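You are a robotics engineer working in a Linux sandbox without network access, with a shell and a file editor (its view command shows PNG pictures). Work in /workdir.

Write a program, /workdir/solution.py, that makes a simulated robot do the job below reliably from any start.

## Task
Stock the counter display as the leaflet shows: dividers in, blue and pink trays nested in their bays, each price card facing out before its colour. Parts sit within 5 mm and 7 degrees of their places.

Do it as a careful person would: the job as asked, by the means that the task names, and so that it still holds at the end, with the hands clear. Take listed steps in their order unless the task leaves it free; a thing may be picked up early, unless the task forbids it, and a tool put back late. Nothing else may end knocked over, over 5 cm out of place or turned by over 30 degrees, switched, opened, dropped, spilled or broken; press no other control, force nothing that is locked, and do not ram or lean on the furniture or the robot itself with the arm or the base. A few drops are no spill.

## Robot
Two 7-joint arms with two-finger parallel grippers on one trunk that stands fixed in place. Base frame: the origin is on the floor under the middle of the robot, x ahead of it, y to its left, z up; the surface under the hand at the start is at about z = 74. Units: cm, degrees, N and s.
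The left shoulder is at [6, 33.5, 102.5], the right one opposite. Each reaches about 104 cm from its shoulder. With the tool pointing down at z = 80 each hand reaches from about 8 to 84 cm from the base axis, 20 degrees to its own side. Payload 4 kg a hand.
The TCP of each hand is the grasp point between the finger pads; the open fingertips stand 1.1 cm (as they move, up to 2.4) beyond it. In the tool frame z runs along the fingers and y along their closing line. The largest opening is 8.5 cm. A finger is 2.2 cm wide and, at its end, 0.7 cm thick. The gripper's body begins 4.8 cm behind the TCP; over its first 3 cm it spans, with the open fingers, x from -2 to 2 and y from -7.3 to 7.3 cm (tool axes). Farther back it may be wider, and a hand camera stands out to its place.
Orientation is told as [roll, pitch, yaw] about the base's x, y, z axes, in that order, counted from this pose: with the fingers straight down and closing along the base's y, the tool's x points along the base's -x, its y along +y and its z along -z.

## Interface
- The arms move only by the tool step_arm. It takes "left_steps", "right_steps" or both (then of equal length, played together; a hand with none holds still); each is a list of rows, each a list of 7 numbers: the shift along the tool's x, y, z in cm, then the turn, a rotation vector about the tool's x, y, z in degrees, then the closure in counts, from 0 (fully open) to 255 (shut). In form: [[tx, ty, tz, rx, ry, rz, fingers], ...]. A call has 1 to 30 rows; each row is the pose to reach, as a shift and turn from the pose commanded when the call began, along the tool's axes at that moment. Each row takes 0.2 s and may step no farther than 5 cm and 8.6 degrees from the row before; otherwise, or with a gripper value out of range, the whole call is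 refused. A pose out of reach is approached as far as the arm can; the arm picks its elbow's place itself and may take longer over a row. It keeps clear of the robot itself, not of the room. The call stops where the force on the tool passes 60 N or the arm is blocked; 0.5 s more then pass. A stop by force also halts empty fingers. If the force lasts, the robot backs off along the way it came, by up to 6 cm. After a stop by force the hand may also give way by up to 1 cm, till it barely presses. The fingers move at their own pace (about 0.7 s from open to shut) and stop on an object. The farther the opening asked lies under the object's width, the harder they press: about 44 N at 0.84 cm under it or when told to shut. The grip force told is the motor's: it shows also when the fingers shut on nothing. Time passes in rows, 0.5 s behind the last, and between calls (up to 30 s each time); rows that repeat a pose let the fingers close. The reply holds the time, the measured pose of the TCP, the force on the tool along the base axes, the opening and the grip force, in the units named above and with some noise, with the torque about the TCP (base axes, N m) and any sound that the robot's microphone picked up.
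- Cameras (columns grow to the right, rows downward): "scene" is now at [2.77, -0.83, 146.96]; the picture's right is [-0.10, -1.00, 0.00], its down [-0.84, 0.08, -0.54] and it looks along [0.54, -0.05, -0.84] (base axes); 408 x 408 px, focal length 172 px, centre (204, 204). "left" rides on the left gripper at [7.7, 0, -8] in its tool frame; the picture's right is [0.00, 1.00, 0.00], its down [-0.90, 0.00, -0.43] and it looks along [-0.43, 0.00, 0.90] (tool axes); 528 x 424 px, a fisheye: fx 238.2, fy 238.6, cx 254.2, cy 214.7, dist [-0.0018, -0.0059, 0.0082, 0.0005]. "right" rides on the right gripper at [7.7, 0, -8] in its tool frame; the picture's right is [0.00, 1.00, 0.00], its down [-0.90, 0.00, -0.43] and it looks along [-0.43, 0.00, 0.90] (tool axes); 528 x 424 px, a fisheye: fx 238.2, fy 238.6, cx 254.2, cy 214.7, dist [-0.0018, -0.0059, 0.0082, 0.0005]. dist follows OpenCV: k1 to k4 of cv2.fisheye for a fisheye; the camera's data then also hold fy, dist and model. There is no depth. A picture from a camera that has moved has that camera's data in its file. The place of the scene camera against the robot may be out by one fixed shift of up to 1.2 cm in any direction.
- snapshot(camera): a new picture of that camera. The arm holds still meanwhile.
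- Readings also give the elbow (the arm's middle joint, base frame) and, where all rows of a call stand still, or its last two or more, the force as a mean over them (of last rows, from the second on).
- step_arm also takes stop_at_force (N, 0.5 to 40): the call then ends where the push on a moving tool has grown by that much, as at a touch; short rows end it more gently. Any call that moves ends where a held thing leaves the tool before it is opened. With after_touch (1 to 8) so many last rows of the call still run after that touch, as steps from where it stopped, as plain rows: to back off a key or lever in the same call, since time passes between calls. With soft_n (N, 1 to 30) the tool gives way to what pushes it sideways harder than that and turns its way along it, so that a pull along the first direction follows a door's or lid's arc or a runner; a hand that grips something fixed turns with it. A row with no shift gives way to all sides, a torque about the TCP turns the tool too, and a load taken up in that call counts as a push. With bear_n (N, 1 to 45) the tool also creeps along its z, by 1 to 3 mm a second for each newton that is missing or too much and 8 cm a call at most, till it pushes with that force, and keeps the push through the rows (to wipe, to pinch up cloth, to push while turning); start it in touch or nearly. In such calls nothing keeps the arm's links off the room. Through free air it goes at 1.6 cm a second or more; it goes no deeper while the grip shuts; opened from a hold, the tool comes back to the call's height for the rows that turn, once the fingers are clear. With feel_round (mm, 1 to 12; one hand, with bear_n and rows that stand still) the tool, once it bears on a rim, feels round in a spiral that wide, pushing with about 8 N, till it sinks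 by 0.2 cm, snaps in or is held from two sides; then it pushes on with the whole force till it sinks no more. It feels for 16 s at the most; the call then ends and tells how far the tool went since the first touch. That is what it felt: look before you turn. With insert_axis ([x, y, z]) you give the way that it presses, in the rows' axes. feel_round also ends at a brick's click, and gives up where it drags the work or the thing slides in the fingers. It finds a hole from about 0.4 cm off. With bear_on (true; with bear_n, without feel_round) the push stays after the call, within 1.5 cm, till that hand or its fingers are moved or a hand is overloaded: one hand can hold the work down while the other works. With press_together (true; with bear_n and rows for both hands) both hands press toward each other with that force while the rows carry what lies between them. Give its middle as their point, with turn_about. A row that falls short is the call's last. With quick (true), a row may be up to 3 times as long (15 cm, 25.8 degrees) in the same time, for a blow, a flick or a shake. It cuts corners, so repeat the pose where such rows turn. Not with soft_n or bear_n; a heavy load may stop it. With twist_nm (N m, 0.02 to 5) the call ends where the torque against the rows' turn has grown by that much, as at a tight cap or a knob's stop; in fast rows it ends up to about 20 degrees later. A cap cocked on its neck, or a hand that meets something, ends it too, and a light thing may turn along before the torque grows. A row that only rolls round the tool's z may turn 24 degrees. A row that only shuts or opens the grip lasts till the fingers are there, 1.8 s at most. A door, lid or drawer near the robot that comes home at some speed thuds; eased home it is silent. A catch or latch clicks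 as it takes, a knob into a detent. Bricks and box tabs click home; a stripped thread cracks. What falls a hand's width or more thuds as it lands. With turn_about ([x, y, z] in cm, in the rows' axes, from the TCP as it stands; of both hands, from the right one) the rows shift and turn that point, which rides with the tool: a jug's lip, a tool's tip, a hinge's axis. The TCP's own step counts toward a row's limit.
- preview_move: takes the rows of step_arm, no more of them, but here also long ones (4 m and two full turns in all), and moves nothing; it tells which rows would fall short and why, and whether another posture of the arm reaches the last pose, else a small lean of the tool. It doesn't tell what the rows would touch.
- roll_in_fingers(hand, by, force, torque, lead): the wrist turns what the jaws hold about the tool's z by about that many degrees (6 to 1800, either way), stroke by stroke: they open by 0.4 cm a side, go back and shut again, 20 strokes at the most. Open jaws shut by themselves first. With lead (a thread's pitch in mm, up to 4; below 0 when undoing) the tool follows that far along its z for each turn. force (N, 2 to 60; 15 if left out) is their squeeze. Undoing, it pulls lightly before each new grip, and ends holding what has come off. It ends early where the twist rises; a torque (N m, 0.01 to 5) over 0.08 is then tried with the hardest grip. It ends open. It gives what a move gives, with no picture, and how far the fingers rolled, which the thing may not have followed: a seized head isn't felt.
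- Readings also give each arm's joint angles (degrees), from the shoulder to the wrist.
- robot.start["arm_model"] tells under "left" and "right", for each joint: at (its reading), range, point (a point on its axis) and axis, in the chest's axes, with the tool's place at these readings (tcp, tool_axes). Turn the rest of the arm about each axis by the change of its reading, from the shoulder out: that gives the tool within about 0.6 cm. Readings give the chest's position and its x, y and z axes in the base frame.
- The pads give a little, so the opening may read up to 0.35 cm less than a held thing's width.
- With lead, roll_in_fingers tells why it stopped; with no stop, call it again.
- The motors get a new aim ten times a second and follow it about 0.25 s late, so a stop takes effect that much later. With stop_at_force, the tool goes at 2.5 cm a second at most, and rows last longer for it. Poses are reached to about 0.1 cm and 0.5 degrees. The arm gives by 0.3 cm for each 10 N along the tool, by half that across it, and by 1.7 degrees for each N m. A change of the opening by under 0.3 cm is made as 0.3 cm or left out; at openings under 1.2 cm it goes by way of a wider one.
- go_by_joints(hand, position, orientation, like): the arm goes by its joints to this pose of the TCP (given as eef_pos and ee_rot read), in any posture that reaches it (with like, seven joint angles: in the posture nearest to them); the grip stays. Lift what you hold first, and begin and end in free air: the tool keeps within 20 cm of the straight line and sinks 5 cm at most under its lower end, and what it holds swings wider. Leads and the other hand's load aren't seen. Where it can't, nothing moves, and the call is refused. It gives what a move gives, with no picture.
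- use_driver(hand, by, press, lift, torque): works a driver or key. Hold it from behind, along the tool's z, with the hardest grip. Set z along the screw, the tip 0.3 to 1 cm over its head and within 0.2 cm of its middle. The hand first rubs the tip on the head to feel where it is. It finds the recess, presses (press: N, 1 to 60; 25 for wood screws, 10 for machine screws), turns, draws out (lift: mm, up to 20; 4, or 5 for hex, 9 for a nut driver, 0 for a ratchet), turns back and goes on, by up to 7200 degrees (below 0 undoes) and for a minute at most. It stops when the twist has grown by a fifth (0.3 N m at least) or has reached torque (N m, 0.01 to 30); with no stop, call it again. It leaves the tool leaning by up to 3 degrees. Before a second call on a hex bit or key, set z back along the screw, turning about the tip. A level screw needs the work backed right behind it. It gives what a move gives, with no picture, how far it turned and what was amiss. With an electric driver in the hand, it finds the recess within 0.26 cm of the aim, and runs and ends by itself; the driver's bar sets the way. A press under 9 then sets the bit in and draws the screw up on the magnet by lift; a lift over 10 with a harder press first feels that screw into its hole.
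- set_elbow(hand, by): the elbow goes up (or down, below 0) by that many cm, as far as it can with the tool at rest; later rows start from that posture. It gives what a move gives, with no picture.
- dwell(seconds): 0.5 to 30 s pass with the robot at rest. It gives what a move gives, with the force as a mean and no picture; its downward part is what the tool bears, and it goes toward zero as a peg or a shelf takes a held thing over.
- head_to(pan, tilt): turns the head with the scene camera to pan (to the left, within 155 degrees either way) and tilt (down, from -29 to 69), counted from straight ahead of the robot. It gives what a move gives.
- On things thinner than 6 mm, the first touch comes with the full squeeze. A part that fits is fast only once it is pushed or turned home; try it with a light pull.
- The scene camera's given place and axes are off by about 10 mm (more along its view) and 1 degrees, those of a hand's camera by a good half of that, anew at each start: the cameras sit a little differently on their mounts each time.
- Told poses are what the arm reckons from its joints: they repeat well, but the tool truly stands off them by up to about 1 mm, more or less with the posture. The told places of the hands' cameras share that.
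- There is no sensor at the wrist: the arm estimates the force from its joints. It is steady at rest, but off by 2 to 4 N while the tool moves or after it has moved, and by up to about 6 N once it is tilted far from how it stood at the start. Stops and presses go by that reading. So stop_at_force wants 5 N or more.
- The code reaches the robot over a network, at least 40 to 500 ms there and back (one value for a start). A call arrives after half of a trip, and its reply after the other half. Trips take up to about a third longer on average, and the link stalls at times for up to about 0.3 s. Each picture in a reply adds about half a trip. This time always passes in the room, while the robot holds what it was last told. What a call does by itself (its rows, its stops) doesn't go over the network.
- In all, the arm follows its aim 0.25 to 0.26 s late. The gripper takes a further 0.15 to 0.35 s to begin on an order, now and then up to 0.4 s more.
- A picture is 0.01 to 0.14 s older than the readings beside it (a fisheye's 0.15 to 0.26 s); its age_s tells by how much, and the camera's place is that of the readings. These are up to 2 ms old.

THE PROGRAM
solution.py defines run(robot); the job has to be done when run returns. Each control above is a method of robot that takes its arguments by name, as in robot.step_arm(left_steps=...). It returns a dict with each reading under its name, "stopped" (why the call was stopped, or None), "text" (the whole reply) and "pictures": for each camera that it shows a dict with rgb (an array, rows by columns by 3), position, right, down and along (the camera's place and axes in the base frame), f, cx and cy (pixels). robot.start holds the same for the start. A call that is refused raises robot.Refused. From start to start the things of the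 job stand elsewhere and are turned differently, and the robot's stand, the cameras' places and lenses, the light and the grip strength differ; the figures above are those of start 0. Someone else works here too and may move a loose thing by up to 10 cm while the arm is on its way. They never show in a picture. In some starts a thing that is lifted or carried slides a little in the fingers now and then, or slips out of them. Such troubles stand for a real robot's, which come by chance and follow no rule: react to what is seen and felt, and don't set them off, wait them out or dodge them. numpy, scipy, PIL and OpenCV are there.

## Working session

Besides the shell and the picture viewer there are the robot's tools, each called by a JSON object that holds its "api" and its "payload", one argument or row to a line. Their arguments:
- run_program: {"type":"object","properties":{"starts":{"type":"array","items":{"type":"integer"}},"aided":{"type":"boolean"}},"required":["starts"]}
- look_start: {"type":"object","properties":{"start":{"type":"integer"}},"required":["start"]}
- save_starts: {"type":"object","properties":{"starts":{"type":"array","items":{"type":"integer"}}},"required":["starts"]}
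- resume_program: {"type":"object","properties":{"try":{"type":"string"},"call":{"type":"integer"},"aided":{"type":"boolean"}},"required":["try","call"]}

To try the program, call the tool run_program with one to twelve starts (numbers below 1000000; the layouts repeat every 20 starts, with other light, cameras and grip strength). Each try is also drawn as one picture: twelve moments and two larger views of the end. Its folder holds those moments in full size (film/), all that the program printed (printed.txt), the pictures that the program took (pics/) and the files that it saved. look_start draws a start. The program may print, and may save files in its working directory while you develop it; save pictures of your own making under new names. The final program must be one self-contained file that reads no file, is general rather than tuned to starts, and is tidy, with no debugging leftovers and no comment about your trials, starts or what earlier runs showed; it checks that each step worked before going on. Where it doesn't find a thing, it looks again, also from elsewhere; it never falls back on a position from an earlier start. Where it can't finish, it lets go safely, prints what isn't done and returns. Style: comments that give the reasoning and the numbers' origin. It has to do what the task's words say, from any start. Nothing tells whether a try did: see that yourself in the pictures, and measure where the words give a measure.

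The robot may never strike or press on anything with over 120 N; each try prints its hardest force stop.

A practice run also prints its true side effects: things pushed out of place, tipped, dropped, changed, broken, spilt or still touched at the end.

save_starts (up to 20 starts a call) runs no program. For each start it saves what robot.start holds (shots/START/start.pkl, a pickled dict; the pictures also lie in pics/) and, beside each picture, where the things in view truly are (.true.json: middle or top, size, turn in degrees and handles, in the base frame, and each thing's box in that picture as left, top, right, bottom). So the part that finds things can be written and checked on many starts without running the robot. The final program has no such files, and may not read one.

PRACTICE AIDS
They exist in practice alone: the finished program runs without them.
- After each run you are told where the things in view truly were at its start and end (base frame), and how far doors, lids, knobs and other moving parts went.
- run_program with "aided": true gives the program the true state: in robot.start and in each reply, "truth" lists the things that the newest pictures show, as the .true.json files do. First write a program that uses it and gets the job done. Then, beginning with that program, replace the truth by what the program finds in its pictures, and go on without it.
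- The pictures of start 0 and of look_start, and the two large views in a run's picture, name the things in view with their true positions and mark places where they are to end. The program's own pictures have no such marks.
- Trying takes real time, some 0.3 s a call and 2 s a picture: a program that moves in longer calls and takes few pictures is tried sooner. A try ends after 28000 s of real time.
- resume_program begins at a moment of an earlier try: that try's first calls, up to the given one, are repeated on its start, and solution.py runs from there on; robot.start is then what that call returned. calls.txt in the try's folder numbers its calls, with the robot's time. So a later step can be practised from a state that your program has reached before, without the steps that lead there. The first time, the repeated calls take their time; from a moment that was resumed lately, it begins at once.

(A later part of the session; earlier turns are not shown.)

```bash
cd /workdir; cat src/j_job.py
```

```text
# ---------------------------------------------------------------- the job

SEATED = (0.4, 0.4, 0.3, 3, 3, 3)       # how far a part that was just let go may lie off its seat
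KNOWN = (0.05, 0.02, 0.05, 0.05, 0.3, 0.05)     # how far a card that was just measured may lie off in the fingers
STEPS, TROUBLES = 40, 9     # the most for one place; sliding a card across the table takes about six steps


class Job(Planner):

    def __init__(self, robot):
        super().__init__(robot)
        self.arm = self.part = self.home = None     # the hand at work, its part, and where that was taken from

    def seat(self, place, near):
        """A part's pose in its place, the way round that is nearest to the pose `near`."""
        seats = [self.display.T @ place.seat @ flat(0, 0, 0, turn) for turn in place.kind.turns]
        return max(seats, key=lambda T: T[:3, 0] @ near[:3, 0])

    def grasp(self):
        """The tool's pose in the frame of the held part."""
        return inv(self.part.T) @ self.arm.tool

    def measure(self, views, play, frame, stack=()):
        """Fits the part and the display to the same pictures, so that the arms' own errors drop out.

        Trays in `stack` slide with the part. A poor fit starts anew from guesses twice as wide as `play`;
        one of those has to be clearly better to count.
        """
        part, fixed = self.part, [self.display, *(each for each in self.parts() if each.place and each is not self.part)]
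        things = [part, *fixed, *views]
        start, results = [thing.T for thing in things], []

        def restore(poses):
            for thing, T in zip(things, poses):
                thing.T = T

        for guess in [np.zeros(6), *(2 * np.array(play) * SPREAD)]:
            restore(start)
            unknowns = [Free(play, [part], frame), Free((0.3, 0.3, 0.05, 0.02, 0.02, 0.5), fixed, self.display.T),
                        Free((0.6, 0.6, 0.001, 0.001, 0.001, 3), [part, *stack] * bool(stack), part.T),
                        *(Free([0.1] * 6, [view]) for view in views[1:])]
            part.T = frame @ pose(guess[:3], guess[3:]) @ inv(frame) @ part.T
            fit(views, [part, self.display], self.bodies, unknowns, (14, 7, 4, 3))
            share = agreement(views[-1:], part, self.bodies) * (agreement(views, self.display, self.bodies) > 0.35)
            results.append((share - 0.1 * bool(results), [thing.T for thing in things]))
            if results[-1][0] > 0.6:
                break
        share, poses = max(results, key=lambda result: result[0])
        restore(poses if share > 0.45 else start)
        if share <= 0.45:
            raise Trouble("the %s is not seen where it should be" % part.name)

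    def watch(self, helper, poses):
        """Posts the free hand to see the held part from the side, clear of the holding hand's poses.

        The holding hand's own camera sees a divider or a card only edge-on, and little of a tray.
        """
        course = [T for a, b in zip(poses, poses[1:]) for T in line(a, b, 5, 15)]
        target = apply(self.part.T, (0, 0, 1))
        helper.asked = 8.5
        for distance, turn, lean in itertools.product((27, 32, 38, 44), (87, 70, 105), (33, 20)):
            T = helper.drawn_in(aimed(target, distance, heading(self.display.T) - turn * helper.side, lean), 2.7)
            if helper.strain([T]) < np.inf and self.arm_gaps(self.arm, [poses[0], *course], T).min() > 2.5:
                try:
                    return self.travel(helper, T)
                except NoWay:
                    continue
        raise NoWay("no post for the %s hand to watch from" % helper.name)

    def pick(self, move):
        """Looks at the part from close by, takes it and lifts it. One that lies has just been seen from better angles."""
        arm, part = move.arm, move.part
        before, *onward = self.taking(move.grasp, part.T)
        self.travel(arm, before, then=onward)
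        if not part.lies() and self.refit(part, [self.look(arm)], part.kind.play, (14, 7, 4, 3)) < 0.5:
            raise Trouble("the %s is not where it was" % part.name)
        at = move.grasp.on(part.T)
        arm.move(at @ pose((0, 0, -4)))
        arm.move(at, 0.6, hold=1, stop_at_force=7)
        if norm((arm.tool - at)[:3, 3]) > 0.4:
            raise Trouble("the fingers met something over the " + part.name)
        arm.grip(0)
        if not arm.holds():
            raise Trouble("the fingers missed the " + part.name)
        self.home = part.T = arm.tool @ inv(move.grasp.tool)
        for T in self.lifts(part.T, move.grasp.tool):
            self.shift_part(T @ inv(move.grasp.tool), 2.0)

    def shift_part(self, goal, step=1.0, **options):
        """Moves the held part straight to a pose. False if the arm was stopped."""
        arm, part, grasp = self.arm, self.part, self.grasp()
        done = arm.move(goal @ grasp, step, hold=2, **options)
        part.T = arm.tool @ inv(grasp)
        if not arm.holds():
            raise Trouble("the %s slipped out of the fingers" % part.name)
        return done

    def show(self, stop):
        """Measures how a card lies in the fingers, with the help of the free hand, which then makes room again."""
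        card, helper = self.part, self.other(self.arm)
        self.shift_part(stop, 2.0)
        self.watch(helper, [self.arm.tool])
        views = [self.look(self.arm), self.look(helper)]
        self.measure(views, card.kind.slide, self.arm.tool)
        if self.home[2, 2] < 0.7 and self.head_lead(card, views[1:]) < -0.02:
            card.T, self.home, card.ledge = card.T @ card.kind.flip, self.home @ card.kind.flip, None
            raise Trouble("the %s is held upside down" % card.name)
        self.rest(helper)

    def line_up(self, move):
        """Measures how the part lies in the fingers and holds it just over its seat, till the pictures show it there."""
        part, stops = self.part, self.stops(move)
        if part.kind in self.cards:
            arms, play = [self.arm], KNOWN
            self.show(stops[0])
            self.shift_part(stops[1], 2.0)
        else:
            arms, play = [self.arm, self.other(self.arm)], part.kind.slide
            self.shift_part(stops[0], 2.0)
            self.measure([self.look(arm) for arm in arms], play, self.arm.tool)
        for _ in range(4):
            self.shift_part(self.before(self.seat(move.place, move.seat), 0.25, part.kind.mouth + 0.8))
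            self.measure([self.look(arm) for arm in arms], play, self.arm.tool)
            move.seat = self.seat(move.place, move.seat)
            shift, turn = part.miss(self.before(move.seat, 0.25, part.kind.mouth + 0.8))
            if shift < 0.4 and turn < 3:
                return
        raise Trouble("the %s does not stay still in the fingers" % part.name)

    def lower(self, seat, short, aside):
        """Lowers the held part, with a guard on the force, till it is `short` over its seat; else it lifts it again."""
        aim = shifted(seat, apply(flat(0, 0, 0, bearing(self.arm.tool[:3, 1])), (*aside, 0)))
        self.shift_part(raised(aim, self.part.kind.mouth + 0.4))
        self.shift_part(raised(aim, short or -0.15), 0.25, stop_at_force=6)
        if self.part.T[2, 3] - seat[2, 3] < short + 0.4:
            return True
        self.shift_part(raised(aim, self.part.kind.mouth + 1.5))
        return False

    def insert(self, move):
        """Brings the held part over its place, lines it up by sight and lowers it."""
        arm, part = move.arm, move.part
        stop, *onward = self.placing(move, self.grasp())
        self.travel(arm, stop, part, onward)
        if part.kind not in self.cards:
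            self.watch(self.other(arm), [stop, *onward])
        for aside in part.kind.feel:
            self.line_up(move)
            seat = shifted(move.seat, move.place.lead * unit((arm.tool - part.T)[:3, 3] * [1, 1, 0]))
            short = self.release_height(move, seat @ self.grasp(), part.kind.spare)
            if short is None:
                break
            if self.lower(seat, short, aside):
                return
        raise Trouble("the %s does not go into its place" % part.name)

    def let_go(self):
        self.arm.grip(self.part.kind.opening)
        self.arm.move(self.arm.sent @ BACK, 2.0, hold=2)

    def push(self, stroke):
        """Makes a stroke, bearing on the part with 8 N, and lifts the hand to where its camera sees the part."""
        arm, (above, touch, end, _) = stroke.arm, stroke.course
        self.arm, self.part, arm.asked = arm, stroke.part, TIPS_APART
        self.travel(arm, above, then=stroke.course[1:])
        arm.move(touch, 0.6, stop_at_force=7)
        arm.play([arm.sent], hold=7, bear_n=8)
        arm.move(raised(end, arm.sent[2, 3] - end[2, 3]), max(0.1, norm((end - touch)[:3, 3]) / 20), bear_n=8)
        arm.play([arm.sent], hold=10, bear_n=8)
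        arm.move(raised(arm.sent, 11), 2.0, hold=2)
        stroke.part.T = stroke.goal

    def slide_tray(self, seat):
        """Slides the tray to the seat by its floor; the trays that it is nested in go along."""
        arm, tray = self.nearer(seat[:3, 3]), self.part
        touch = min((tray.T @ tool_pose((0, 0, 0.4), yaw) @ TIPS for yaw in (-90, 90)), key=lambda T: arm.strain([T]))
        self.push(Stroke(tray, arm, touch, flat(*seat[:3, 3], heading(seat)) @ inv(flat(*tray.T[:3, 3], heading(tray.T))), seat))

    def settle(self, place, arms):
        """Checks by sight how the part sits; a tray that is over 2.5 mm or 2.5 degrees off is slid right."""
        part = self.part
        stack = [each for each in self.parts(part.kind) if each.place and each is not part and isinstance(part.kind, Tray)]
        for last in (False, False, False, True):
            for each in (part, *stack):
                each.T = self.seat(each.place or place, each.T)
            if part.kind in self.cards:
                views = self.close_ups(apply(part.T, (0, 0, 2.5)), 23, (-15, 25), 15)
            else:
                views = [self.look(arm) for arm in arms]
            self.measure(views, SEATED, part.T, stack)
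            shift, turn = part.miss(self.seat(place, part.T))
            if last or not isinstance(part.kind, Tray) or (shift < 0.25 and turn < 2.5):
                break
            self.slide_tray(self.seat(place, part.T))
            arms = [self.arm]
        if shift > 0.45 or turn > 6 or (part.kind in self.cards and not self.faces_out(part, views)):
            raise Trouble("the %s does not sit right" % part.name)
        part.place = place

    def set_down(self, T):
        """Carries the held part to a pose on the table or in the block, and lets go where it touches."""
        lifts = self.lifts(T, self.grasp())
        self.travel(self.arm, lifts[-1], self.part)
        self.shift_part(lifts[0] @ inv(self.grasp()), 2.0)
        if not any(self.lower(T, 0, aside) for aside in self.part.kind.feel):
            self.shift_part(T, 0.25, stop_at_force=6)
        self.let_go()

    def carry_out(self, move):
        arm, part, place = move.arm, move.part, move.place
        self.arm, self.part = arm, part
        part.tried.append((arm, move.grasp))
        self.pick(move)
        if place in self.places:
            self.insert(move)
            self.let_go()
            self.settle(place, [arm, self.other(arm)])
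        else:
            self.set_down(move.seat)
            self.review(part.middle())

    def free_hand(self):
        """Sets a held part down where it was taken from, and draws the fingers clear."""
        arm, part = self.arm, self.part
        if arm and arm.holds():
            self.shift_part(raised(part.T, max(0.0, self.table + CARRY - part.T[2, 3])))
            if self.gaps(apply(part.T, [part.shape.outline]), 0, [part])[0] < 2:
                self.shift_part(self.before(part.T, 2.5, 2))
            self.rest(self.other(arm))
            self.set_down(self.home)
        elif arm and arm.tool[2, 3] < self.table + 10:
            self.let_go()

    def recover(self, place):
        """Empties the hand and looks again. A part that has dropped into its place may stay there."""
        self.free_hand()
        self.rest_both()
        suspects = [self.part] if self.part else self.lost or self.loose(place.kind)
        if not suspects:
            return self.find_all([])
        self.arm, part = None, suspects[0]
        seat = self.seat(place, part.T)
        if not part.lies():     # it is first sought straight below
            below = raised(part.T, self.table + part.kind.stands - part.T[2, 3])
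            part.T = seat if part.kind is place.kind and norm((part.T - seat)[:2, 3]) < 3 else below
        self.review(part.middle())
        for unseen in self.lost[:1]:        # it would be in the way, so it gets a second look, from other sides
            self.review(unseen.middle())
        for self.part in self.loose(place.kind):
            shift, turn = self.part.miss(self.seat(place, self.part.T))
            if shift < (1.5 if isinstance(place.kind, Tray) else 0.45) and turn < 8:
                return self.settle(place, [self.nearer(seat[:3, 3])])

    def advance(self, place):
        """Does one thing toward filling the place."""
        self.arm = self.part = None
        step = self.choose(place)
        if isinstance(step, Move):
            self.carry_out(step)
        else:
            self.push(step)
            self.review(step.part.middle())

    def filled(self, place):
        return any(part.place is place for part in self.parts())

    def stock(self, place):
        """Works on one place till it is filled."""
        action, troubles = self.advance, 0
        for _ in range(STEPS):
            try:
                action(place)
                action = self.advance
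            except Trouble as trouble:
                print("%s; looking again" % trouble)
                action, troubles = self.recover, troubles + 1
            if self.filled(place):
                return
            if troubles == TROUBLES:
                break
        raise Trouble("no %s could be put in" % place.kind.name)

    def withdraw(self, arm):
        """Takes a hand away at the end. What it still holds is put back, or else lowered till it touches and let go."""
        try:
            if arm is self.arm:
                self.free_hand()
        except Trouble:
            arm.move(raised(arm.sent, self.table + 3 - arm.sent[2, 3]), 0.5, stop_at_force=6)
            self.let_go()
        self.rest(arm)
```

```bash
cd /workdir; cat src/i_plan.py src/z_run.py
```

```text
# ---------------------------------------------------------------- choosing what to take, and how

CARRY = 7.0                 # a carried part passes this far over the table: 2 cm over any loose thing
BACK = pose((0, 0, -7))     # from a grasp to where the fingers are clear and the camera sees the part
TIPS, TIPS_APART = pose((0, 0, -2.35)), 2.5         # from the fingertips to the TCP, at the opening used for pushing
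OVERHANG = 1.8              # of a card at the table's edge: the fingers take 1.4 cm of it, and it would fall at 2.3
SHOWINGS = ((-19, 0), (-13, 26))        # where a card is shown: before the display, or else toward the hand's own side


class Move:
    """A part to be brought to a place by an arm; `seat` is the part's pose there."""

    def __init__(self, part, place, arm, grasp, seat):
        self.part, self.place, self.arm, self.grasp, self.seat, self.cost = part, place, arm, grasp, seat, 0.0
        self.showing = SHOWINGS[0]


class Stroke:
    """Two fingertips press on a part at the tool pose `touch` and make a level `motion`, which should leave it at `goal`."""

    def __init__(self, part, arm, touch, motion, goal):
        self.part, self.arm, self.goal = part, arm, goal
        self.course = [raised(touch, 8), touch, motion @ touch, raised(motion @ touch, 11)]


class Planner(Survey):

    def lifts(self, T, grasp):
        """The tool's poses as it lifts a part from pose T: along the part's own height, as out of a slot, if that is upright."""
        tool, rise = T @ grasp, max(CARRY - (T[2, 3] - self.table), 3.0)
        if tool[2, 2] < -0.3:
            return [T @ pose((0, 0, rise)) @ grasp if T[2, 2] > 0.9 else raised(tool, rise)]
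        # A level hand, at the table's corner, rises by over half its width and swings the wrist out round the shoulder.
        swung = flat(*tool[:3, 3] + (14, 0, 11), -65 - bearing(tool[:3, 2])) @ shifted(tool, -tool[:3, 3])
        return [raised(tool, 11), swung]

    def before(self, seat, ahead, height):
        """A pose over a seat and toward the robot: a divider's seat is only 1.5 mm from the header."""
        return shifted(seat, self.display.T[:3, :3] @ (-ahead, 0, height))

    def stops(self, move):
        """Where the part stops on its way; at the first stop it is measured in the fingers.

        A card is shown to the other hand over the bare table, since at its place it would be white before the light
        wall; it leans back by 20 degrees, since an upright face in the shade is as dark as the table.
        """
        over = self.before(move.seat, 2.5, max(move.part.kind.mouth + 2, CARRY - move.place.seat[2, 3]))
        (x, y), side = move.showing, move.arm.side
        shown = self.display.T @ flat(x, y * side, CARRY, 90 * side) @ pose(turn=(0, 20, 0))
        return [shown, over] if move.part.kind in self.cards else [over]

    def taking(self, grasp, T):
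        """The tool's poses before a part at pose T, on it, and with the part lifted."""
        return [grasp.on(T) @ BACK, grasp.on(T), *self.lifts(T @ grasp.give, grasp.tool)]

    def placing(self, move, grasp):
        """The tool's poses at the stops, at the seat, and drawn back from there."""
        return [T @ grasp for T in (*self.stops(move), move.seat, move.seat @ grasp @ BACK @ inv(grasp))]

    def release_height(self, move, tool, spare=0.0):
        """How far over `tool` the fingers have to stay to keep 1 mm from the things round the seat as they open."""
        heights = np.arange(0, move.place.drop + spare + 0.05, 0.1)
        poses = [raised(tool, height) for height in heights]
        gaps = [self.hand_gaps(move.arm, poses, opening, [move.part]) for opening in (0.3, 0.9, move.part.kind.opening)]
        clear = np.min(gaps, 0) > 0.1
        return heights[clear.argmax()] if clear.any() else None

    def effort(self, arm, poses):
        if self.arm_gaps(arm, poses, self.aside(self.other(arm))).min() < 1:
            return np.inf
        return arm.strain(poses) + norm(poses[1][:3, 3] - arm.shoulder) / 40

    def takings(self, part, T):
        """(arm, grasp, cost) for each way to take the part at pose T; room and reach to spare make it cheap."""
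        for arm, grasp in itertools.product(self.arms, part.kind.grasps):
            before, at, *_ = poses = self.taking(grasp, T)
            cost = grasp.cost + self.effort(arm, poses)
            if cost < np.inf and apply(T @ grasp.give - T, part.shape.middle)[2] > -0.1:    # it cannot give downward
                gap = self.hand_gaps(arm, [at, *line(at, before, 2)], grasp.opening, [part]).min()
                if gap > 0.15:
                    yield arm, grasp, cost + 2 / (gap + 0.3)

    def moves(self, part, place, takings):
        """The takings that also do at the place, cheapest first."""
        moves = []
        for (arm, grasp, cost), turn in itertools.product(takings, part.kind.turns):
            move = Move(part, place, arm, grasp, self.display.T @ place.seat @ flat(0, 0, 0, turn))
            goal = move.seat @ grasp.tool
            if place in self.places and goal[:3, 2] @ self.display.T[:3, 0] < -0.1:     # it would lean over the header
                continue
            move.cost = cost + self.effort(arm, self.placing(move, grasp.tool))
            drop = self.release_height(move, goal) if move.cost < np.inf else None
            if drop is not None:
                move.cost += drop + 2 * part.tried.count((arm, grasp))
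                moves.append(move)
        return sorted(moves, key=lambda move: move.cost)

    def approach(self, arm, opening, course):
        """Gets the arms ready. Returns a clear way to the first pose from where the arm can follow the others, or None."""
        self.rest(self.other(arm))
        arm.raise_elbow()
        arm.asked = opening
        try:
            return self.way_to(arm, course[0], then=course[1:])
        except NoWay:
            return None

    def workable(self, move, T):
        """Whether the arm can follow a clear way to the part at pose T, and on to the place. Sets where a card is shown."""
        arm, taking = move.arm, self.taking(move.grasp, T)
        approach = self.approach(arm, move.grasp.opening, taking)
        for move.showing in SHOWINGS[:None if move.part.kind in self.cards else 1] if approach else ():
            stop, *onward = self.placing(move, move.grasp.tool)
            for way in itertools.islice(self.ways(arm, approach.joints, taking[-1], stop, move.part, move.grasp.tool, onward), 3):
                if arm.reaches([*approach.sketch(), *taking[1:], *way.sketch(), *onward]):
                    return True
        return False

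    def free_spots(self, part):
        """Places on the table, 3.5 cm from everything else, where the part could be set down."""
        attitude = Divider.lying if isinstance(part.kind, Divider) and part.lies() else np.eye(4)
        spots = [flat(x, y, 0, yaw) @ attitude
                 for x in (-20, -12, -3, 6, 14) for y in range(-54, 55, 6) for yaw in range(0, 180, 45)]
        outlines = carried(self.display.T @ np.array(spots), part.shape.outline)
        inside = apply(inv(self.top.T), outlines)[..., 0].min(1) > 2
        clear = self.gaps(outlines, 0, [part, self.top]) > 3.5
        return [Place(part.kind, spot) for spot, good in zip(spots, inside & clear) if good]

    def shunts(self, part, place):
        """Moves of a part to spots from where it can be brought to the place, or, without a place, just out of the way."""
        takings, moves = list(self.takings(part, part.T)), []
        spots = self.free_spots(part) if takings else []
        for spot in spots[::1 + len(spots) // 25]:
            onward = self.moves(part, place, self.takings(part, self.display.T @ spot.seat)) if place else []
            for move in self.moves(part, spot, takings)[:2] if onward or not place else []:
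                move.cost += onward[0].cost if place else 0
                moves.append(move)
        return sorted(moves, key=lambda move: move.cost)

    def strokes(self, part, choices):
        """Strokes for which the hand has room and reach, cheapest first; a choice is (touch, motion, goal, cost)."""
        found = []
        for arm, (touch, motion, goal, cost) in itertools.product(self.arms, choices):
            stroke = Stroke(part, arm, touch, motion, goal)
            poses = [T for a, b in zip(stroke.course, stroke.course[1:]) for T in line(a, b, 4, 20)]
            cost += self.effort(arm, poses) + RANDOM.uniform(0, 0.5)        # so that one that fails is not just repeated
            if cost < np.inf and self.hand_gaps(arm, poses, TIPS_APART, [part, self.top]).min() > 0.15:
                found.append((cost, stroke))
        return [stroke for _, stroke in sorted(found, key=lambda entry: entry[0])]

    def rakes(self, divider):
        """A divider on its side stands up like a rake when the raised edge of its foot is drawn outward and pressed down."""
        edge = apply(divider.T, (0, 0.9 * np.sign(divider.T[2, 1]), 0.1))
        if edge[2] > self.table + 2.3 or abs(divider.T[2, 1]) < 0.9:       # it rests on something
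            return []
        out = flat(*edge, bearing(-divider.T[:3, 2]))
        goal, motion = out @ flat(0.6, 0, self.table - edge[2], 90), pose(1.5 * out[:3, 0])
        # The fingers stand 0.55 cm off centre and lean away, to leave room for the plate as it comes up.
        return self.strokes(divider, [(out @ pose((0.55, along, 0), (0, 10, 0)) @ tool_pose((0, 0, 0), yaw) @ TIPS, motion, goal,
                                       abs(along) / 4) for along in (0, -2, 2, -4, 4) for yaw in (0, 180)])

    def ledge(self, card, place):
        """A pose at the table's free corner where the card's top overhangs, and a level hand can take it by its faces."""
        face = np.sign(card.T[2, 0])
        spots = [self.top.T @ flat(x, y, 0.08, yaw) @ pose((OVERHANG - 4.6, 0, 0), (0, 90, 0)) @ flat(0, 0, 0, 90 + 90 * face)
                 for away in range(5, 26, 4) for x, y, yaw in ((0, -away, 180), (away, 0, 90))]
        moves = [(move, T) for T in spots for move in self.moves(card, place, self.takings(card, T))[:8]]
        return next((T for move, T in sorted(moves, key=lambda entry: entry[0].cost) if self.workable(move, T)), None)

    def next_corner(self, card, goal):
        """Where a card that slides to a point heads first: on the shortest way, in legs of 35 cm, that stays 5 cm from things."""
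        grid = apply(self.top.T, [(x, y, 0) for x in range(9, 50, 8) for y in range(-129, 0, 8)])
        nodes = np.vstack([card.middle(), goal, grid]) * [1, 1, 0] + [0, 0, self.table + 0.1]
        legs = nodes[:, None] - nodes
        points = nodes + np.linspace(0, 1, 12)[:, None, None, None] * legs
        crowding = (5 - self.gaps(points.reshape(-1, 1, 3), 0, [card, self.top])).clip(0).reshape(points.shape[:3]).mean(0)
        depth = (points[..., 0].mean(0) - self.top.T[0, 3]) / 30        # the hands reach the table's front best
        costs = (norm(legs, axis=-1) * (1 + 10 * crowding + depth ** 2) + 10) * (norm(legs, axis=-1) < 35)
        return nodes[dijkstra(costs, indices=1, return_predecessors=True)[1][0]]

    def drags(self, card, place):
        """A lying card cannot be pinched off the table, so it is slid to the ledge: first to 4 cm before it, then out."""
        if card.ledge is None or card.miss(card.ledge)[0] < 0.2:        # if it is there already, this one has not served
            card.ledge = self.ledge(card, place)
        if card.ledge is None:
            return []
        here, there = (flat(*apply(T, card.shape.middle), bearing(T[:3, 2])) for T in (card.T, card.ledge))
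        off, propped = inv(there) @ here, card.middle()[2] > self.table + 0.4
        turn, corner = -heading(off), there[:3, 3]
        if not (-6 < off[0, 3] < 1 and abs(off[1, 3]) < 2 and abs(turn) < 20):
            corner = self.next_corner(card, apply(there, (-4, 0, 0)))
            turn = np.clip(turn, -100, 100) * (self.gaps(here[None, None, :3, 3], 0, [card, self.top])[0] > 3.8)
        shift = (corner - here[:3, 3]) * [1, 1, 0]
        shift *= 4 / max(norm(shift), 4) if propped else 1.0      # it will drop from under the fingers
        motions = {share: shifted(here, share * shift) @ flat(0, 0, 0, share * turn) @ inv(here) for share in (1, 0.6, 0.3)}
        # The fingers give way along their closing line, so that had best lie across the stroke.
        askew = {yaw: abs((here @ flat(0, 0, 0, yaw))[:3, 1] @ unit(shift)) for yaw in range(0, 360, 45)}
        return self.strokes(card, [(here @ tool_pose((-0.8, 0, 0.08), yaw, lean) @ TIPS, motion, motion @ card.T,
                                    abs(lean) / 5 + 10 * (1 - share) + 2 * askew[yaw])
                                   for share, motion in motions.items() for yaw in askew for lean in (0, -20, 20)])

    def options(self, place):
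        """What can be done toward filling the place, the most direct first; a fallen part may lie in the way, so it leads."""
        loose = self.loose(place.kind)
        for parts in ([part for part in loose if self.fallen(part)], loose):
            direct = [move for part in parts for move in self.moves(part, place, self.takings(part, part.T))]
            yield from sorted(direct, key=lambda move: move.cost)[:30]
            for part in parts:
                if part.kind in self.cards:
                    yield from self.drags(part, place)[:20] if self.fallen(part) else ()
                elif isinstance(part.kind, Divider) and part.lies():
                    yield from self.rakes(part)
                    yield from self.shunts(part, None)[:10]
                else:
                    yield from self.shunts(part, place)[:10]
        for other in self.loose():      # a neighbour may leave the fingers no room
            if other.kind not in self.cards and any(0 < norm(other.middle() - part.middle()) < 18 for part in loose):
                yield from self.shunts(other, None)[:10]

    def choose(self, place):
        for step in self.options(place):
            if self.workable(step, step.part.T) if isinstance(step, Move) else self.approach(step.arm, TIPS_APART, step.course):
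                return step
        raise Trouble("no %s can be taken" % place.kind.name)


def run(robot):
    job = Job(robot)
    try:
        views = job.find_display()
        job.find_fixtures(views)
        job.find_all(views)
        for place in job.places:
            job.stock(place)
    except Trouble as trouble:
        print("Stopping: %s" % trouble)
    for arm in job.arms:
        try:
            job.withdraw(arm)
        except Trouble as trouble:
            print(trouble)
    left = [place.kind.name for place in job.places if not job.filled(place)]
    print("Not done: " + ", ".join(left) if left else "The display is stocked.")
```

```bash
cd /workdir; cat src/e_arm.py src/f_room.py
```

```text
# ---------------------------------------------------------------- arms

class Trouble(Exception):
    """A step did not go as planned."""


class NoWay(Trouble):
    """No path to a pose is both clear and within reach; nothing has moved."""


# The hand camera's told place in the tool frame; it looks 25.5 degrees toward the fingers.
CAMERA = pose((7.7, 0, -8)) @ pose(turn=(0, -25.5, 0)) @ pose(turn=(0, 0, 90))
UPPER_ARM, FOREARM, WRIST = 42.1, 31.4, 31.0       # link lengths from the arm model; WRIST is joint 6 to the TCP
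SPAN = UPPER_ARM + FOREARM                         # shoulder to wrist of the straight arm
HIGH = 108.0                                       # the hands pass over everything here; the leaflet's top is at 100.5
# Paths keep a little inside the joints' ends. Joint 3 also stays under 90 degrees and joint 6 keeps its sign:
# otherwise shoulder or wrist flip over, and the arm is left jammed against its ends.
JOINT_RANGE = np.array([(-150, 150), (-60, 120), (-85, 85), (6, 143), (-165, 165), (8, 115), (-172, 172)]).T


def tool_pose(xyz, yaw, lean=0.0):
    """Tool pose with the fingers down, turned by yaw, then leant so that the camera looks farther ahead."""
    return flat(*xyz, yaw) @ pose(turn=(0, -lean, 0)) @ DOWN


def aimed(target, distance, yaw, lean):
    """Tool pose that puts the target on the camera's axis at this distance."""
    T = tool_pose((0, 0, 0), yaw, lean)
    return shifted(T, np.asarray(target) - apply(T @ CAMERA, (0, 0, distance)))


def yaw_and_tilt(T):
    """Splits the tool's orientation into a turn about the vertical and a tilt in the turned axes."""
    axis = np.cross([0, 0, -1], T[:3, 2])
    tilt = unit(axis) * np.degrees(np.arctan2(norm(axis), -T[2, 2]))
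    yaw = heading(pose(turn=-tilt) @ T @ DOWN)
    return yaw, apply(flat(0, 0, 0, -yaw), tilt)


def line(start, goal, step=3.5, turn_step=8.0, spin=0, bow=(0, 0, 0)):
    """Rows from one pose to another, eased at both ends. A held thing that is level at both ends stays level.

    `spin` adds a full turn about the vertical and `bow` bends the line by that much at its middle.
    """
    (yaw0, tilt0), (yaw1, tilt1) = yaw_and_tilt(start), yaw_and_tilt(goal)
    turn, shift = wrap(yaw1 - yaw0) + spin, goal[:3, 3] - start[:3, 3]
    steps = max((norm(shift) + 2 * norm(bow)) / step, (abs(turn) + norm(tilt1 - tilt0)) / turn_step, 0.1)
    t = np.linspace(0, 1, 1 + int(np.ceil(1.3 * steps)))[1:, None]
    t -= 0.28 * np.sin(2 * np.pi * t) / (2 * np.pi)
    path = np.tile(np.eye(4), (len(t), 1, 1))
    path[:, :3, 3] = start[:3, 3] + t * shift + 4 * t * (1 - t) * bow
    path[:, :3, :3] = (Rotation.from_rotvec((yaw0 + t * turn) * [0, 0, 1], degrees=True)
                       * Rotation.from_rotvec(tilt0 + t * (tilt1 - tilt0), degrees=True)).as_matrix()
    return path @ DOWN


def hand_spheres(opening):
    """Rows of x, y, z and radius that cover the hand in the tool frame, from the fingertips up to the wrist."""
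    inner, tip = opening / 2, np.interp(opening, (0, 4, 8.5), (2.4, 2.2, 1.1))
    finger = [(x, inner + r, tip - back, r) for x in (-0.7, 0.7) for back, r in ((0.35, 0.4), (1.3, 0.65), (2.8, 0.65))]
    side = np.array([*finger, (0, inner + 2.1, tip - 4.9, 1.3), (0, 5.6, -6.6, 1.5), (5, 2.5, -15.5, 3)])
    middle = [(8.3, 0, -9.7, 2.4), (-4.2, 0, -9.9, 2.8), (0, 0, -9, 4), *((0, 0, -z, 4.8) for z in (14, 20, 26, WRIST))]
    return np.vstack([side, side * [1, -1, 1, 1], middle])


class Arm:
    def __init__(self, robot, name):
        self.robot, self.name = robot, name
        self.side = 1 if name == "left" else -1
        self.shoulder = np.array([6.0, 33.5 * self.side, 102.5])
        self.mount = np.eye(4)      # the camera's true place against its told one
        self.asked = 8.5            # the opening sent with each row
        model, chest = robot.start["arm_model"][name], robot.start["chest position"]
        self.zero, self.axes, self.pivots = np.array(model["at"]), unit(np.array(model["axis"])), np.add(model["point"], chest)
        self.zero_tool = pose(np.add(model["tcp"], chest))
        self.zero_tool[:3, :3] = np.transpose(model["tool_axes"])
        self.twists = np.zeros((7, 4, 4))
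        self.twists[:, :3, :3] = np.cross(np.eye(3), self.axes[:, None])
        self.twists[:, :3, 3] = np.cross(self.pivots, self.axes)
        self.read(robot.start)
        self.sent = self.tool       # the pose last commanded, which the rows count from

    def read(self, reply):
        self.tool = pose(reply[self.name + "_eef_pos"])
        self.tool[:3, :3] = Rotation.from_euler("xyz", reply[self.name + "_ee_rot"], degrees=True).as_matrix()
        self.tool = self.tool @ DOWN
        self.opening = reply[self.name + "_opening"]
        self.joints = np.array(reply[self.name + "_joint angles"])
        self.elbow = np.array(reply[self.name + "_elbow"])
        self.stopped = reply.get("stopped")

    def high_elbows(self, poses):
        """The wrist, and the elbow at its highest, for these tool poses."""
        wrist = poses[:, :3, 3] - WRIST * poses[:, :3, 2]
        span = norm(wrist - self.shoulder, axis=1, keepdims=True)
        along = (wrist - self.shoulder) / span
        rise = np.arccos(np.clip((span ** 2 + UPPER_ARM ** 2 - FOREARM ** 2) / (2 * UPPER_ARM * span), -1, 1))
        up = unit([0, 0, 1] - along[:, 2:] * along)
        return wrist, self.shoulder + UPPER_ARM * (np.cos(rise) * along + np.sin(rise) * up)

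    def strain(self, poses):
        """A quick cost that grows as poses near the arm's limits, with a high elbow; infinite if out of reach.

        Joint 4 folds to a span of 25 cm; `bend` is joint 6 and `twist` is joint 7.
        """
        poses = np.asarray(poses)
        wrist, elbow = self.high_elbows(poses)
        x, y, z = np.einsum("nij,ni->jn", poses[:, :3, :3], wrist - elbow)
        span, bend, twist = norm(wrist - self.shoulder, axis=1), *np.degrees(np.arctan2([np.hypot(x, y), abs(y)], [z, x]))
        spare = np.array([SPAN - span.max(), span.min() - 25, (118 - bend.max()) / 5])
        if spare.min() < 0:
            return np.inf
        return (2 / (spare + 0.05)).sum() + max(0, 25 - bend.min()) / 6 + max(0, twist.max() - 145) / 15

    def follow(self, joints, poses):
        """Predicts a path: the joints at its end, the elbow along it and a cost. None if it leaves the joints' range.

        The arm takes the least joint motion that moves the tool as asked; so reckoned, the joints come out within 2 degrees.
        """
        low, high = np.minimum(JOINT_RANGE[0], joints - 1), np.maximum(JOINT_RANGE[1], joints + 1)
        spare, elbows = np.inf, []
        for T in poses:
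            angles = np.radians(joints - self.zero)[:, None, None]
            turns = np.eye(4) + np.sin(angles) * self.twists + (1 - np.cos(angles)) * self.twists @ self.twists
            links = np.array(list(itertools.accumulate(turns, np.matmul)))
            tool = links[-1] @ self.zero_tool
            axes, pivots = (np.einsum("nij,nj->ni", links[:, :3, :3], each) for each in (self.axes, self.pivots))
            J = np.hstack([np.cross(axes, tool[:3, 3] - pivots - links[:, :3, 3]), axes]).T
            error = np.r_[T[:3, 3] - tool[:3, 3], np.cross(tool[:3, :3].T, T[:3, :3].T).sum(0) / 2]
            joints = joints + np.degrees(J.T @ np.linalg.solve(J @ J.T + 1e-6 * np.eye(6), error))
            spare = np.minimum(spare, np.minimum(joints - low, high - joints))
            if spare.min() < 0:
                return None
            elbows.append(pivots[3] + links[3, :3, 3])
        return joints, np.array(elbows), (15 / (spare + 3)).sum()

    def rows(self, poses):
        """The poses as rows. Their rotation vectors run on past half a turn, or the wrist would be wound back."""
        closure = np.interp(self.asked, (0, 0.8, 1.9, 5.2, 8.5), (255, 230, 200, 100, 0))       # as measured
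        rows = [np.zeros(7)]
        for T in poses:
            row = six(inv(self.sent) @ T)
            turns = row[3:] + 360 * np.arange(-2, 3)[:, None] * unit(row[3:])
            rows.append(np.r_[row[:3], turns[norm(turns - rows[-1][3:6], axis=1).argmin()], closure])
        return {self.name + "_steps": np.array(rows[1:]).tolist()}

    def reaches(self, poses):
        """Asks the robot whether the arm would get through these poses, from where it is now."""
        try:
            return "every row is in reach" in self.robot.preview_move(**self.rows(poses))["text"]
        except self.robot.Refused:
            return False

    def drawn_in(self, T, slack=1.7):
        """T, moved toward the shoulder on its level if it is out of reach."""
        out = T[:3, 3] - WRIST * T[:3, 2] - self.shoulder
        excess = max(0.0, norm(out[:2]) - np.sqrt((SPAN - slack) ** 2 - out[2] ** 2))
        return shifted(T, -excess * unit(out * [1, 1, 0]))

    def spheres(self, poses, opening, elbows=None):
        """Centres (poses x spheres x 3) and radii of spheres that cover the hand and the forearm."""
        hand = hand_spheres(opening)
        wrist, elbow = self.high_elbows(poses)
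        forearm = wrist[:, None] + np.linspace(0.2, 1, 5)[:, None] * ((elbow if elbows is None else elbows) - wrist)[:, None]
        return np.hstack([carried(poses, hand[:, :3]), forearm]), np.r_[hand[:, 3], [5.5] * 5]

    def play(self, poses, hold=0, **options):
        """Runs through tool poses, 30 to a call. False if the arm was stopped or fell short."""
        poses = [*poses, *[poses[-1]] * hold]
        for first in range(0, len(poses), 30):
            batch = poses[first:first + 30]
            try:
                reply = self.robot.step_arm(**self.rows(batch), **options)
            except self.robot.Refused as refusal:
                raise Trouble("a move was refused: %s" % refusal)
            self.read(reply)
            if reply["stopped"] or "out of reach" in reply["text"]:
                self.sent = self.tool
                return False
            # The pose reached scatters by 0.7 mm and 0.3 degrees about the commanded one, so small misses count in part.
            miss = six(inv(batch[-1]) @ self.tool)
            self.sent = batch[-1] @ pose(0.3 * miss[:3], 0.3 * miss[3:]) if norm(miss[:3]) < 0.25 else self.tool
        return True

    def move(self, goal, step=3.5, hold=0, **options):
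        return self.play(line(self.sent, goal, step), hold, **options)

    def grip(self, opening):
        self.asked = opening
        self.play([self.sent], hold=3)

    def raise_elbow(self):
        """The elbow drifts sideways from move to move; 0.6 cm under its top it has swung by about 12 degrees."""
        if self.high_elbows(self.tool[None])[1][0, 2] - self.elbow[2] > 0.6:
            try:
                self.read(self.robot.set_elbow(hand=self.name, by=30))
            except self.robot.Refused:
                pass        # ways are planned from the joints as they stand

    def flipped(self):
        """Whether shoulder or wrist are turned over, so that straight ways run into the joints' ends."""
        return abs(self.joints[0]) > 90 or self.joints[5] < 0

    def unwind(self):
        """Lifts the empty hand clear and takes the arm by its joints to a plain posture with a high elbow."""
        self.move(raised(self.sent, max(0.0, HIGH - self.sent[2, 3])))
        try:
            self.read(self.robot.go_by_joints(hand=self.name, position=[45, 27 * self.side, HIGH], orientation=[0, 0, 0],
                                              like=[0, 20, -15, 85, 5, 80, 160]))
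        except self.robot.Refused:
            return      # ways are planned from the joints as they stand
        self.sent = self.tool

    def holds(self):
        """The fingers read 0.17 cm on a card, 0.26 on a divider, 0.4 on a tray's rim and 0 on nothing."""
        return self.asked == 0 and 0.07 < self.opening < 0.8

    def gripper(self):
        return Body(gripper_shape(self.opening), self.tool)

    def look(self):
        view = View(self.robot.snapshot(camera=self.name)["pictures"][self.name], self)
        view.hiding = [self.gripper()]
        return view


# ---------------------------------------------------------------- paths that keep clear

class Way:
    """A path up to a height, across and down again."""

    def __init__(self, arm, start, goal, height, spin, bow):
        above = [arm.drawn_in(raised(T, height - T[2, 3])) if height > T[2, 3] else T for T in (start, goal)]
        self.legs = [(start, above[0], 0, (0, 0, 0))] * (above[0] is not start) + [(*above, spin, bow)]
        self.legs += [(above[1], goal, 0, (0, 0, 0))] * (above[1] is not goal)

    def poses(self, pace=1.0):
        """At pace 1 the rows are 3.5 cm and 8 degrees long, a little within what step_arm allows."""
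        return [T for a, b, spin, bow in self.legs for T in line(a, b, 3.5 * pace, 8 * pace, spin, bow)]

    def sketch(self):
        """Few and long rows, for a preview."""
        return self.poses(7)


class Room:
    """The two arms and the things known to be on the table."""

    def __init__(self, robot):
        self.arms = [Arm(robot, "left"), Arm(robot, "right")]
        self.table = TABLE          # refined once the display has been measured
        self.bodies, self.top = [], None        # `top` is the table, as one of the bodies

    def other(self, arm):
        return self.arms[arm is self.arms[0]]

    def gaps(self, points, radii, ignore=()):
        """For each pose's spheres, the least distance to the table and the things on it."""
        gap = np.full(points.shape[:-1], np.inf)
        for body in self.bodies:
            if body not in ignore:
                local = apply(inv(body.T), points)
                for hull in body.shape.hulls:
                    gap = np.minimum(gap, (local @ hull.planes[:, :3].T + hull.planes[:, 3]).max(-1))
        return (gap - radii).min(1)

    def hand_gaps(self, arm, poses, opening, ignore=(), elbows=None):
        return self.gaps(*arm.spheres(np.asarray(poses), opening, elbows), ignore)

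    def arm_gaps(self, arm, poses, other_pose, elbows=None):
        """For each pose, the distance between the two arms, less 2 cm for elbows that have swung."""
        points, radii = arm.spheres(np.asarray(poses), 3.0, elbows)
        others, other_radii = self.other(arm).spheres(other_pose[None], 8.5)
        return (norm(points[:, :, None] - others[0], axis=-1) - radii[:, None] - other_radii).min((1, 2)) - 2

    def ways(self, arm, joints, start, goal, load=None, grasp=None, then=()):
        """Ways within the joints' range that keep 2 cm from everything (less only close to tight ends), the plainest first.

        `grasp` is the pose of the tool in the frame of the load; `then` are poses to go on to in straight lines.
        """
        opening, held = (max(arm.asked, 2.0), []) if load is None else (0.5, [load])

        def room_at(poses, elbows=None):
            gaps = np.minimum(self.hand_gaps(arm, poses, opening, held, elbows),
                              self.arm_gaps(arm, poses, self.other(arm).tool, elbows))
            for body in held:
                gaps = np.minimum(gaps, self.gaps(carried(poses @ inv(grasp), body.shape.outline), 0, held))
            return gaps

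        ends, low = room_at(np.array([start, goal])), min(start[2, 3], goal[2, 3])
        turn = wrap(yaw_and_tilt(goal)[0] - yaw_and_tilt(start)[0])
        onward = [T for a, b in zip([goal, *then], then) for T in line(a, b, 2)]
        # Joint 7 takes most of a turn about the vertical, and the shoulder up to 90 degrees.
        spins = [spin for spin in (0, 360, -360) if abs(joints[6] - arm.side * (turn + spin)) < 265]
        bows = [(0, 0, 0), (-10, 0, 0), (10, 0, 0), (0, 12 * arm.side, 0), (-20, 0, 0)]
        if held and isinstance(load.kind, Card):
            # A card could not be got out of a tray again, so it keeps to the bare strip 10 cm from the table's edge.
            bows.insert(0, (np.clip(self.top.T[0, 3] + 10 - (start + goal)[0, 3] / 2, -12, 12), 0, 0))
        for bow in bows:
            found = []
            # The lowest clear way and a high one are offered: height changes how the wrist winds.
            for spin, rises in itertools.product(spins, ((0, 2, 4, 6, 9, 13), (18, 24, 30))):
                for rise in rises:
                    way = Way(arm, start, goal, low + rise, spin, bow)
                    fine = np.array(way.poses(0.6))
                    course = arm.follow(joints, [*fine, *onward])
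                    near = [gap - 0.2 + 0.4 * norm(fine[:, :3, 3] - T[:3, 3], axis=1) for gap, T in zip(ends, (start, goal))]
                    if course and (room_at(fine, course[1][:len(fine)]) > np.minimum(2.0, np.minimum(*near))).all():
                        way.joints = course[0]
                        found.append((course[2] + len(fine) / 15 + rise / 6, way))
                        break
            yield from (way for _, way in sorted(found, key=lambda entry: entry[0]))

    def way_to(self, arm, goal, load=None, grasp=None, then=()):
        """The first clear way from here that the robot's own preview confirms."""
        for way in itertools.islice(self.ways(arm, arm.joints, arm.sent, goal, load, grasp, then), 6):
            if arm.reaches(way.sketch()):
                return way
        raise NoWay("no clear way for the %s hand" % arm.name)

    def travel(self, arm, goal, load=None, then=()):
        """Moves along a clear way and rests for two rows, since a picture is up to 0.26 s old.

        Where a row falls short all the same, or the arm halts to keep clear of the robot, a new way is planned from there.
        """
        grasp = None if load is None else inv(load.T) @ arm.tool
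        for as_planned in (load is not None, False, False):
            if not as_planned:
                arm.raise_elbow()
            try:
                way = self.way_to(arm, goal, load, grasp, then)
            except NoWay:
                if as_planned:
                    continue
                raise
            done = arm.play(way.poses(), hold=2)
            if load is not None:
                load.T = arm.tool @ inv(grasp)
                if not arm.holds():
                    raise Trouble("the %s slipped out of the fingers" % load.name)
            if done:
                return
            if arm.stopped and "robot's body" not in arm.stopped:
                break
        raise Trouble("the %s hand did not get through" % arm.name)
```

```bash
cd /workdir; cat src/g_parts.py src/a_geometry.py; cat t76.py
```

```text
# ---------------------------------------------------------------- the three kinds of parts

class Grasp:
    """The tool's pose in a part's frame. `give` is how the part yields as the fingers shut; dear grasps come last."""

    def __init__(self, tool, opening, cost, give=np.eye(4)):
        self.tool, self.opening, self.cost, self.give = tool, opening, cost, give

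    def on(self, T):
        return T @ self.give @ self.tool


class Kind:
    """What a kind of part looks like and how it is handled.

    patches     what the search by colour looks for
    stands      height of its origin over the table as it waits
    play        how far it may stand from where it was last seen (3 x cm, 3 x degrees, in its own axes)
    slide       how far it may lie off its grasp, in the tool's axes: flat pads let a plate move only in its own plane
    opening     of the fingers, to let go
    mouth       how far over its seat it enters what guides it
    spare       how much higher than planned it may be let go, if it has slid deeper into the fingers
    flip        turns it over within about the same outline
    feel        steps across and along the fingers' faces, to find a slot that it has missed
    """
    slide, spare = (0.8, 0.02, 0.8, 0.05, 6, 0.05), 0.25
    feel = [(across, 0) for across in (0, 0, 0.12, -0.12, 0.25, -0.25)]     # a divider's slots leave 2 mm to either side


class Divider(Kind):
    name, opening, mouth, stands = "divider", 1.8, RAIL - DECK, 0.0
    turns, yaws, play = (0, 180), range(0, 180, 3), (0.8, 0.4, 0.04, 0.2, 0.1, 2)
    flip, lying = pose((0, 0, 5), (180, 0, 0)), pose((0, 0, 0.9), (90, 0, 0))

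    def __init__(self):
        self.shape, self.patches = divider_shape(), [("grey", 4.7, 9, 0.3), ("grey", 0.2, 7.5, 0.9)]
        # By its faces, 3 cm deep.
        self.grasps = [Grasp(flat(0, 0, 0, side) @ tool_pose((shift, 0, 4.4), 0, lean), 1.8, abs(shift) / 3 + abs(lean) / 15)
                       for side in (0, 180) for shift in (0, -3, 3, -6, 6) for lean in (0, -15, 15, -30, 30)]
        # Close beside another one, there is only room for fingers that are barely open.
        self.grasps += [Grasp(flat(0, 0, 0, side) @ tool_pose((shift, 0, 4.4), 0, lean), 1.0, 4 + abs(shift) / 3 + abs(lean) / 15)
                        for side in (0, 180) for shift in (0, -3, 3) for lean in (0, -20, 20)]
        # Fallen on its side, by the half of its foot that then stands up, 0.65 cm deep.
        self.grasps += [Grasp(flat(0, 0, 0, side) @ inv(self.lying) @ tool_pose((shift, -0.1, 3.55), yaw), 1.8, abs(shift))
                        for side in (0, 180) for shift in (0, -3, 3) for yaw in (0, 180)]


class Tray(Kind):
    opening, mouth, stands, spare = 2.0, 5.0, 0.0, 0.7
    turns, yaws, play = (0, 180), range(0, 180, 4), (0.6, 0.6, 0.04, 0.2, 0.2, 3)
    slide = (0.8, 0.05, 0.8, 1.5, 6, 0.7)       # held by one wall, it sags by 2 degrees
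    flip = pose((0, 0, 7.1), (180, 0, 0))

    def __init__(self, tint):
        self.name, self.shape, self.patches = tint + " tray", tray_shape(tint), [(tint, 3.6, 7.7, 5.2)]
        # By the middle of a wall, along its slope, 1.6 cm deep. The bays seldom leave room beside the long walls.
        walls = [flat(0, 0, 0, turn) @ pose((-half, 0, 3.55), (0, -28, 0))
                 for turn, half in ((0, 7.65), (180, 7.65), (90, 5.15), (270, 5.15))]
        self.grasps = [Grasp(wall @ tool_pose((0, 0, 0.8), side, lean), 2.0, abs(lean) / 12 + 2 * (number > 1))
                       for number, wall in enumerate(walls) for side in (-90, 90) for lean in (0, -10, 10, -20, 20, -32, 32)]


class Card(Kind):
    opening, mouth, stands = 1.3, RAIL - CHANNEL_FLOOR, 0.8
    turns, play, flip = (0,), (0.2, 0.5, 0.05, 0.3, 3, 2), pose((0, 0, 4.6), (180, 0, 0))
    feel = [(0, 0), (0, 0), *itertools.product((0.1, -0.1), (0.2, -0.2))]       # its guides leave 1.4 and 2.8 mm

    def __init__(self, tint):
        self.name, self.shape, self.tint = tint + " card", card_shape(tint), tint
        # By its faces, 1.4 cm deep. Its slot lets it tip by some 8 degrees, which helps at the end of the reach.
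        self.grasps = [Grasp(tool_pose((0, 0, 5.6), side, lean), 1.5 + abs(tip) / 12, abs(lean) / 15 + abs(tip) / 2,
                             pose((0, 0, 0.6), (0, tip, 0)) @ pose((0, 0, -0.6)))
                       for side in (-90, 90) for lean in (0, -15, 15, -30, 30) for tip in (0, -4, 4, -7, 7, -10, 10, -13, 13)]


class Part(Body):
    def __init__(self, kind, T):
        super().__init__(kind.shape, T, kind.name)
        self.kind, self.place, self.tried, self.ledge = kind, None, [], None

    def lies(self):
        """Whether it is over 45 degrees from upright."""
        return self.T[2, 2] < 0.7


class Place:
    """Where a part is to go, in the display's frame.

    `drop` is how far it may slide home by itself, where the fingers have no room to take it all the way.
    """

    def __init__(self, kind, seat, drop=0.3, lead=0.0):
        self.kind, self.seat, self.drop, self.lead = kind, seat, drop, lead


def leaflet_steps():
    """The places in the leaflet's order: three dividers, blue and pink trays by turns (four and three), two cards."""
    divider, trays = Divider(), {tint: Tray(tint) for tint in BAYS}
    return [*(Place(divider, flat(0, y, DECK)) for y in SLOTS),
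            *(Place(trays[tint], flat(0, BAYS[tint], DECK + k // 2 * NEST), *((2.6, 0.55) if k > 1 else ()))
              for k, tint in zip(range(7), itertools.cycle(BAYS))),
            *(Place(Card(tint), flat(CHANNEL_X, y, CHANNEL_FLOOR), 1.4) for tint, y in BAYS.items())]
import itertools

import cv2
import numpy as np
from numpy.lib.stride_tricks import sliding_window_view
from scipy.ndimage import gaussian_filter1d, maximum_filter, minimum_filter
from scipy.sparse.csgraph import dijkstra
from scipy.spatial import ConvexHull
from scipy.spatial.transform import Rotation
from scipy.stats import qmc

inv = np.linalg.inv
norm = np.linalg.norm


# ---------------------------------------------------------------- poses (4 x 4 matrices; cm and degrees)

def pose(xyz=(0, 0, 0), turn=(0, 0, 0)):
    """The pose with this origin and this rotation vector."""
    T = np.eye(4)
    T[:3, :3] = Rotation.from_rotvec(np.asarray(turn, float), degrees=True).as_matrix()
    T[:3, 3] = xyz
    return T


def flat(x, y, z, yaw=0.0):
    return pose((x, y, z), (0, 0, yaw))


def shifted(T, by):
    """T moved along the base's axes."""
    return pose(by) @ T


def raised(T, height):
    return shifted(T, (0, 0, height))


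def six(T):
    """Shift and rotation vector of a pose."""
    return np.r_[T[:3, 3], Rotation.from_matrix(T[:3, :3]).as_rotvec(degrees=True)]


def apply(T, points):
    return np.asarray(points, float) @ T[:3, :3].T + T[:3, 3]


def carried(poses, points):
    """The points at each of the poses (poses x points x 3)."""
    return np.einsum("nij,mj->nmi", poses[:, :3, :3], points) + poses[:, None, :3, 3]


def bearing(v):
    return np.degrees(np.arctan2(v[1], v[0]))


def heading(T):
    return bearing(T[:, 0])


def wrap(angle, period=360.0):
    return (angle + period / 2) % period - period / 2


def unit(v):
    return v / (norm(v, axis=-1, keepdims=True) + 1e-12)


DOWN = np.diag([-1.0, 1.0, -1.0, 1.0])      # the tool's axes at orientation [0, 0, 0]
from mock import *
import replay
run='034_start439'
S=pickle.load(open(f'runs/{run}/states.pkl','rb'));tr=pickle.load(open(f'runs/{run}/trace.pkl','rb'));print(list(S))
call=345
r,job=make(19);j2=replay.state(run,call);job.bodies=j2.bodies;job.places=j2.places;job.cards=j2.cards;job.display,job.top=j2.display,j2.top;job.table=j2.table;job.part=j2.part
rd=[t for t in tr if t[0]<=call][-1][2];r.state.update(rd)
for a in job.arms: a.read(r.state);a.sent=a.tool;print(a.name,a.tool[:3,3],a.tool[:3,2],a.joints,a.elbow)
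job.arm=job.arms[1];helper=job.arms[0];pl=job.places[8];part=job.part
m=[m for m in job.moves(part,pl,[(job.arm,part.kind.grasps[42],0)])];print(len(m));m=m[0]
poses=job.placing(m,job.grasp());course=[T for a, b in zip(poses, poses[1:]) for T in line(a, b, 5, 15)];target=apply(part.T,(0,0,1))
for distance, turn, lean in itertools.product((27, 32, 38, 44), (87, 70, 105,50,125), (33, 20,45)):
    T = helper.drawn_in(aimed(target, distance, heading(job.display.T) - turn * helper.side, lean), 2.7)
    print(distance,turn,lean,T[:3,3].round(),'strain %.1f gap %.1f room %.1f'%(helper.strain([T]),job.arm_gaps(job.arm,[poses[0],*course],T).min(),job.hand_gaps(helper,[T],8.5)[0]))
```

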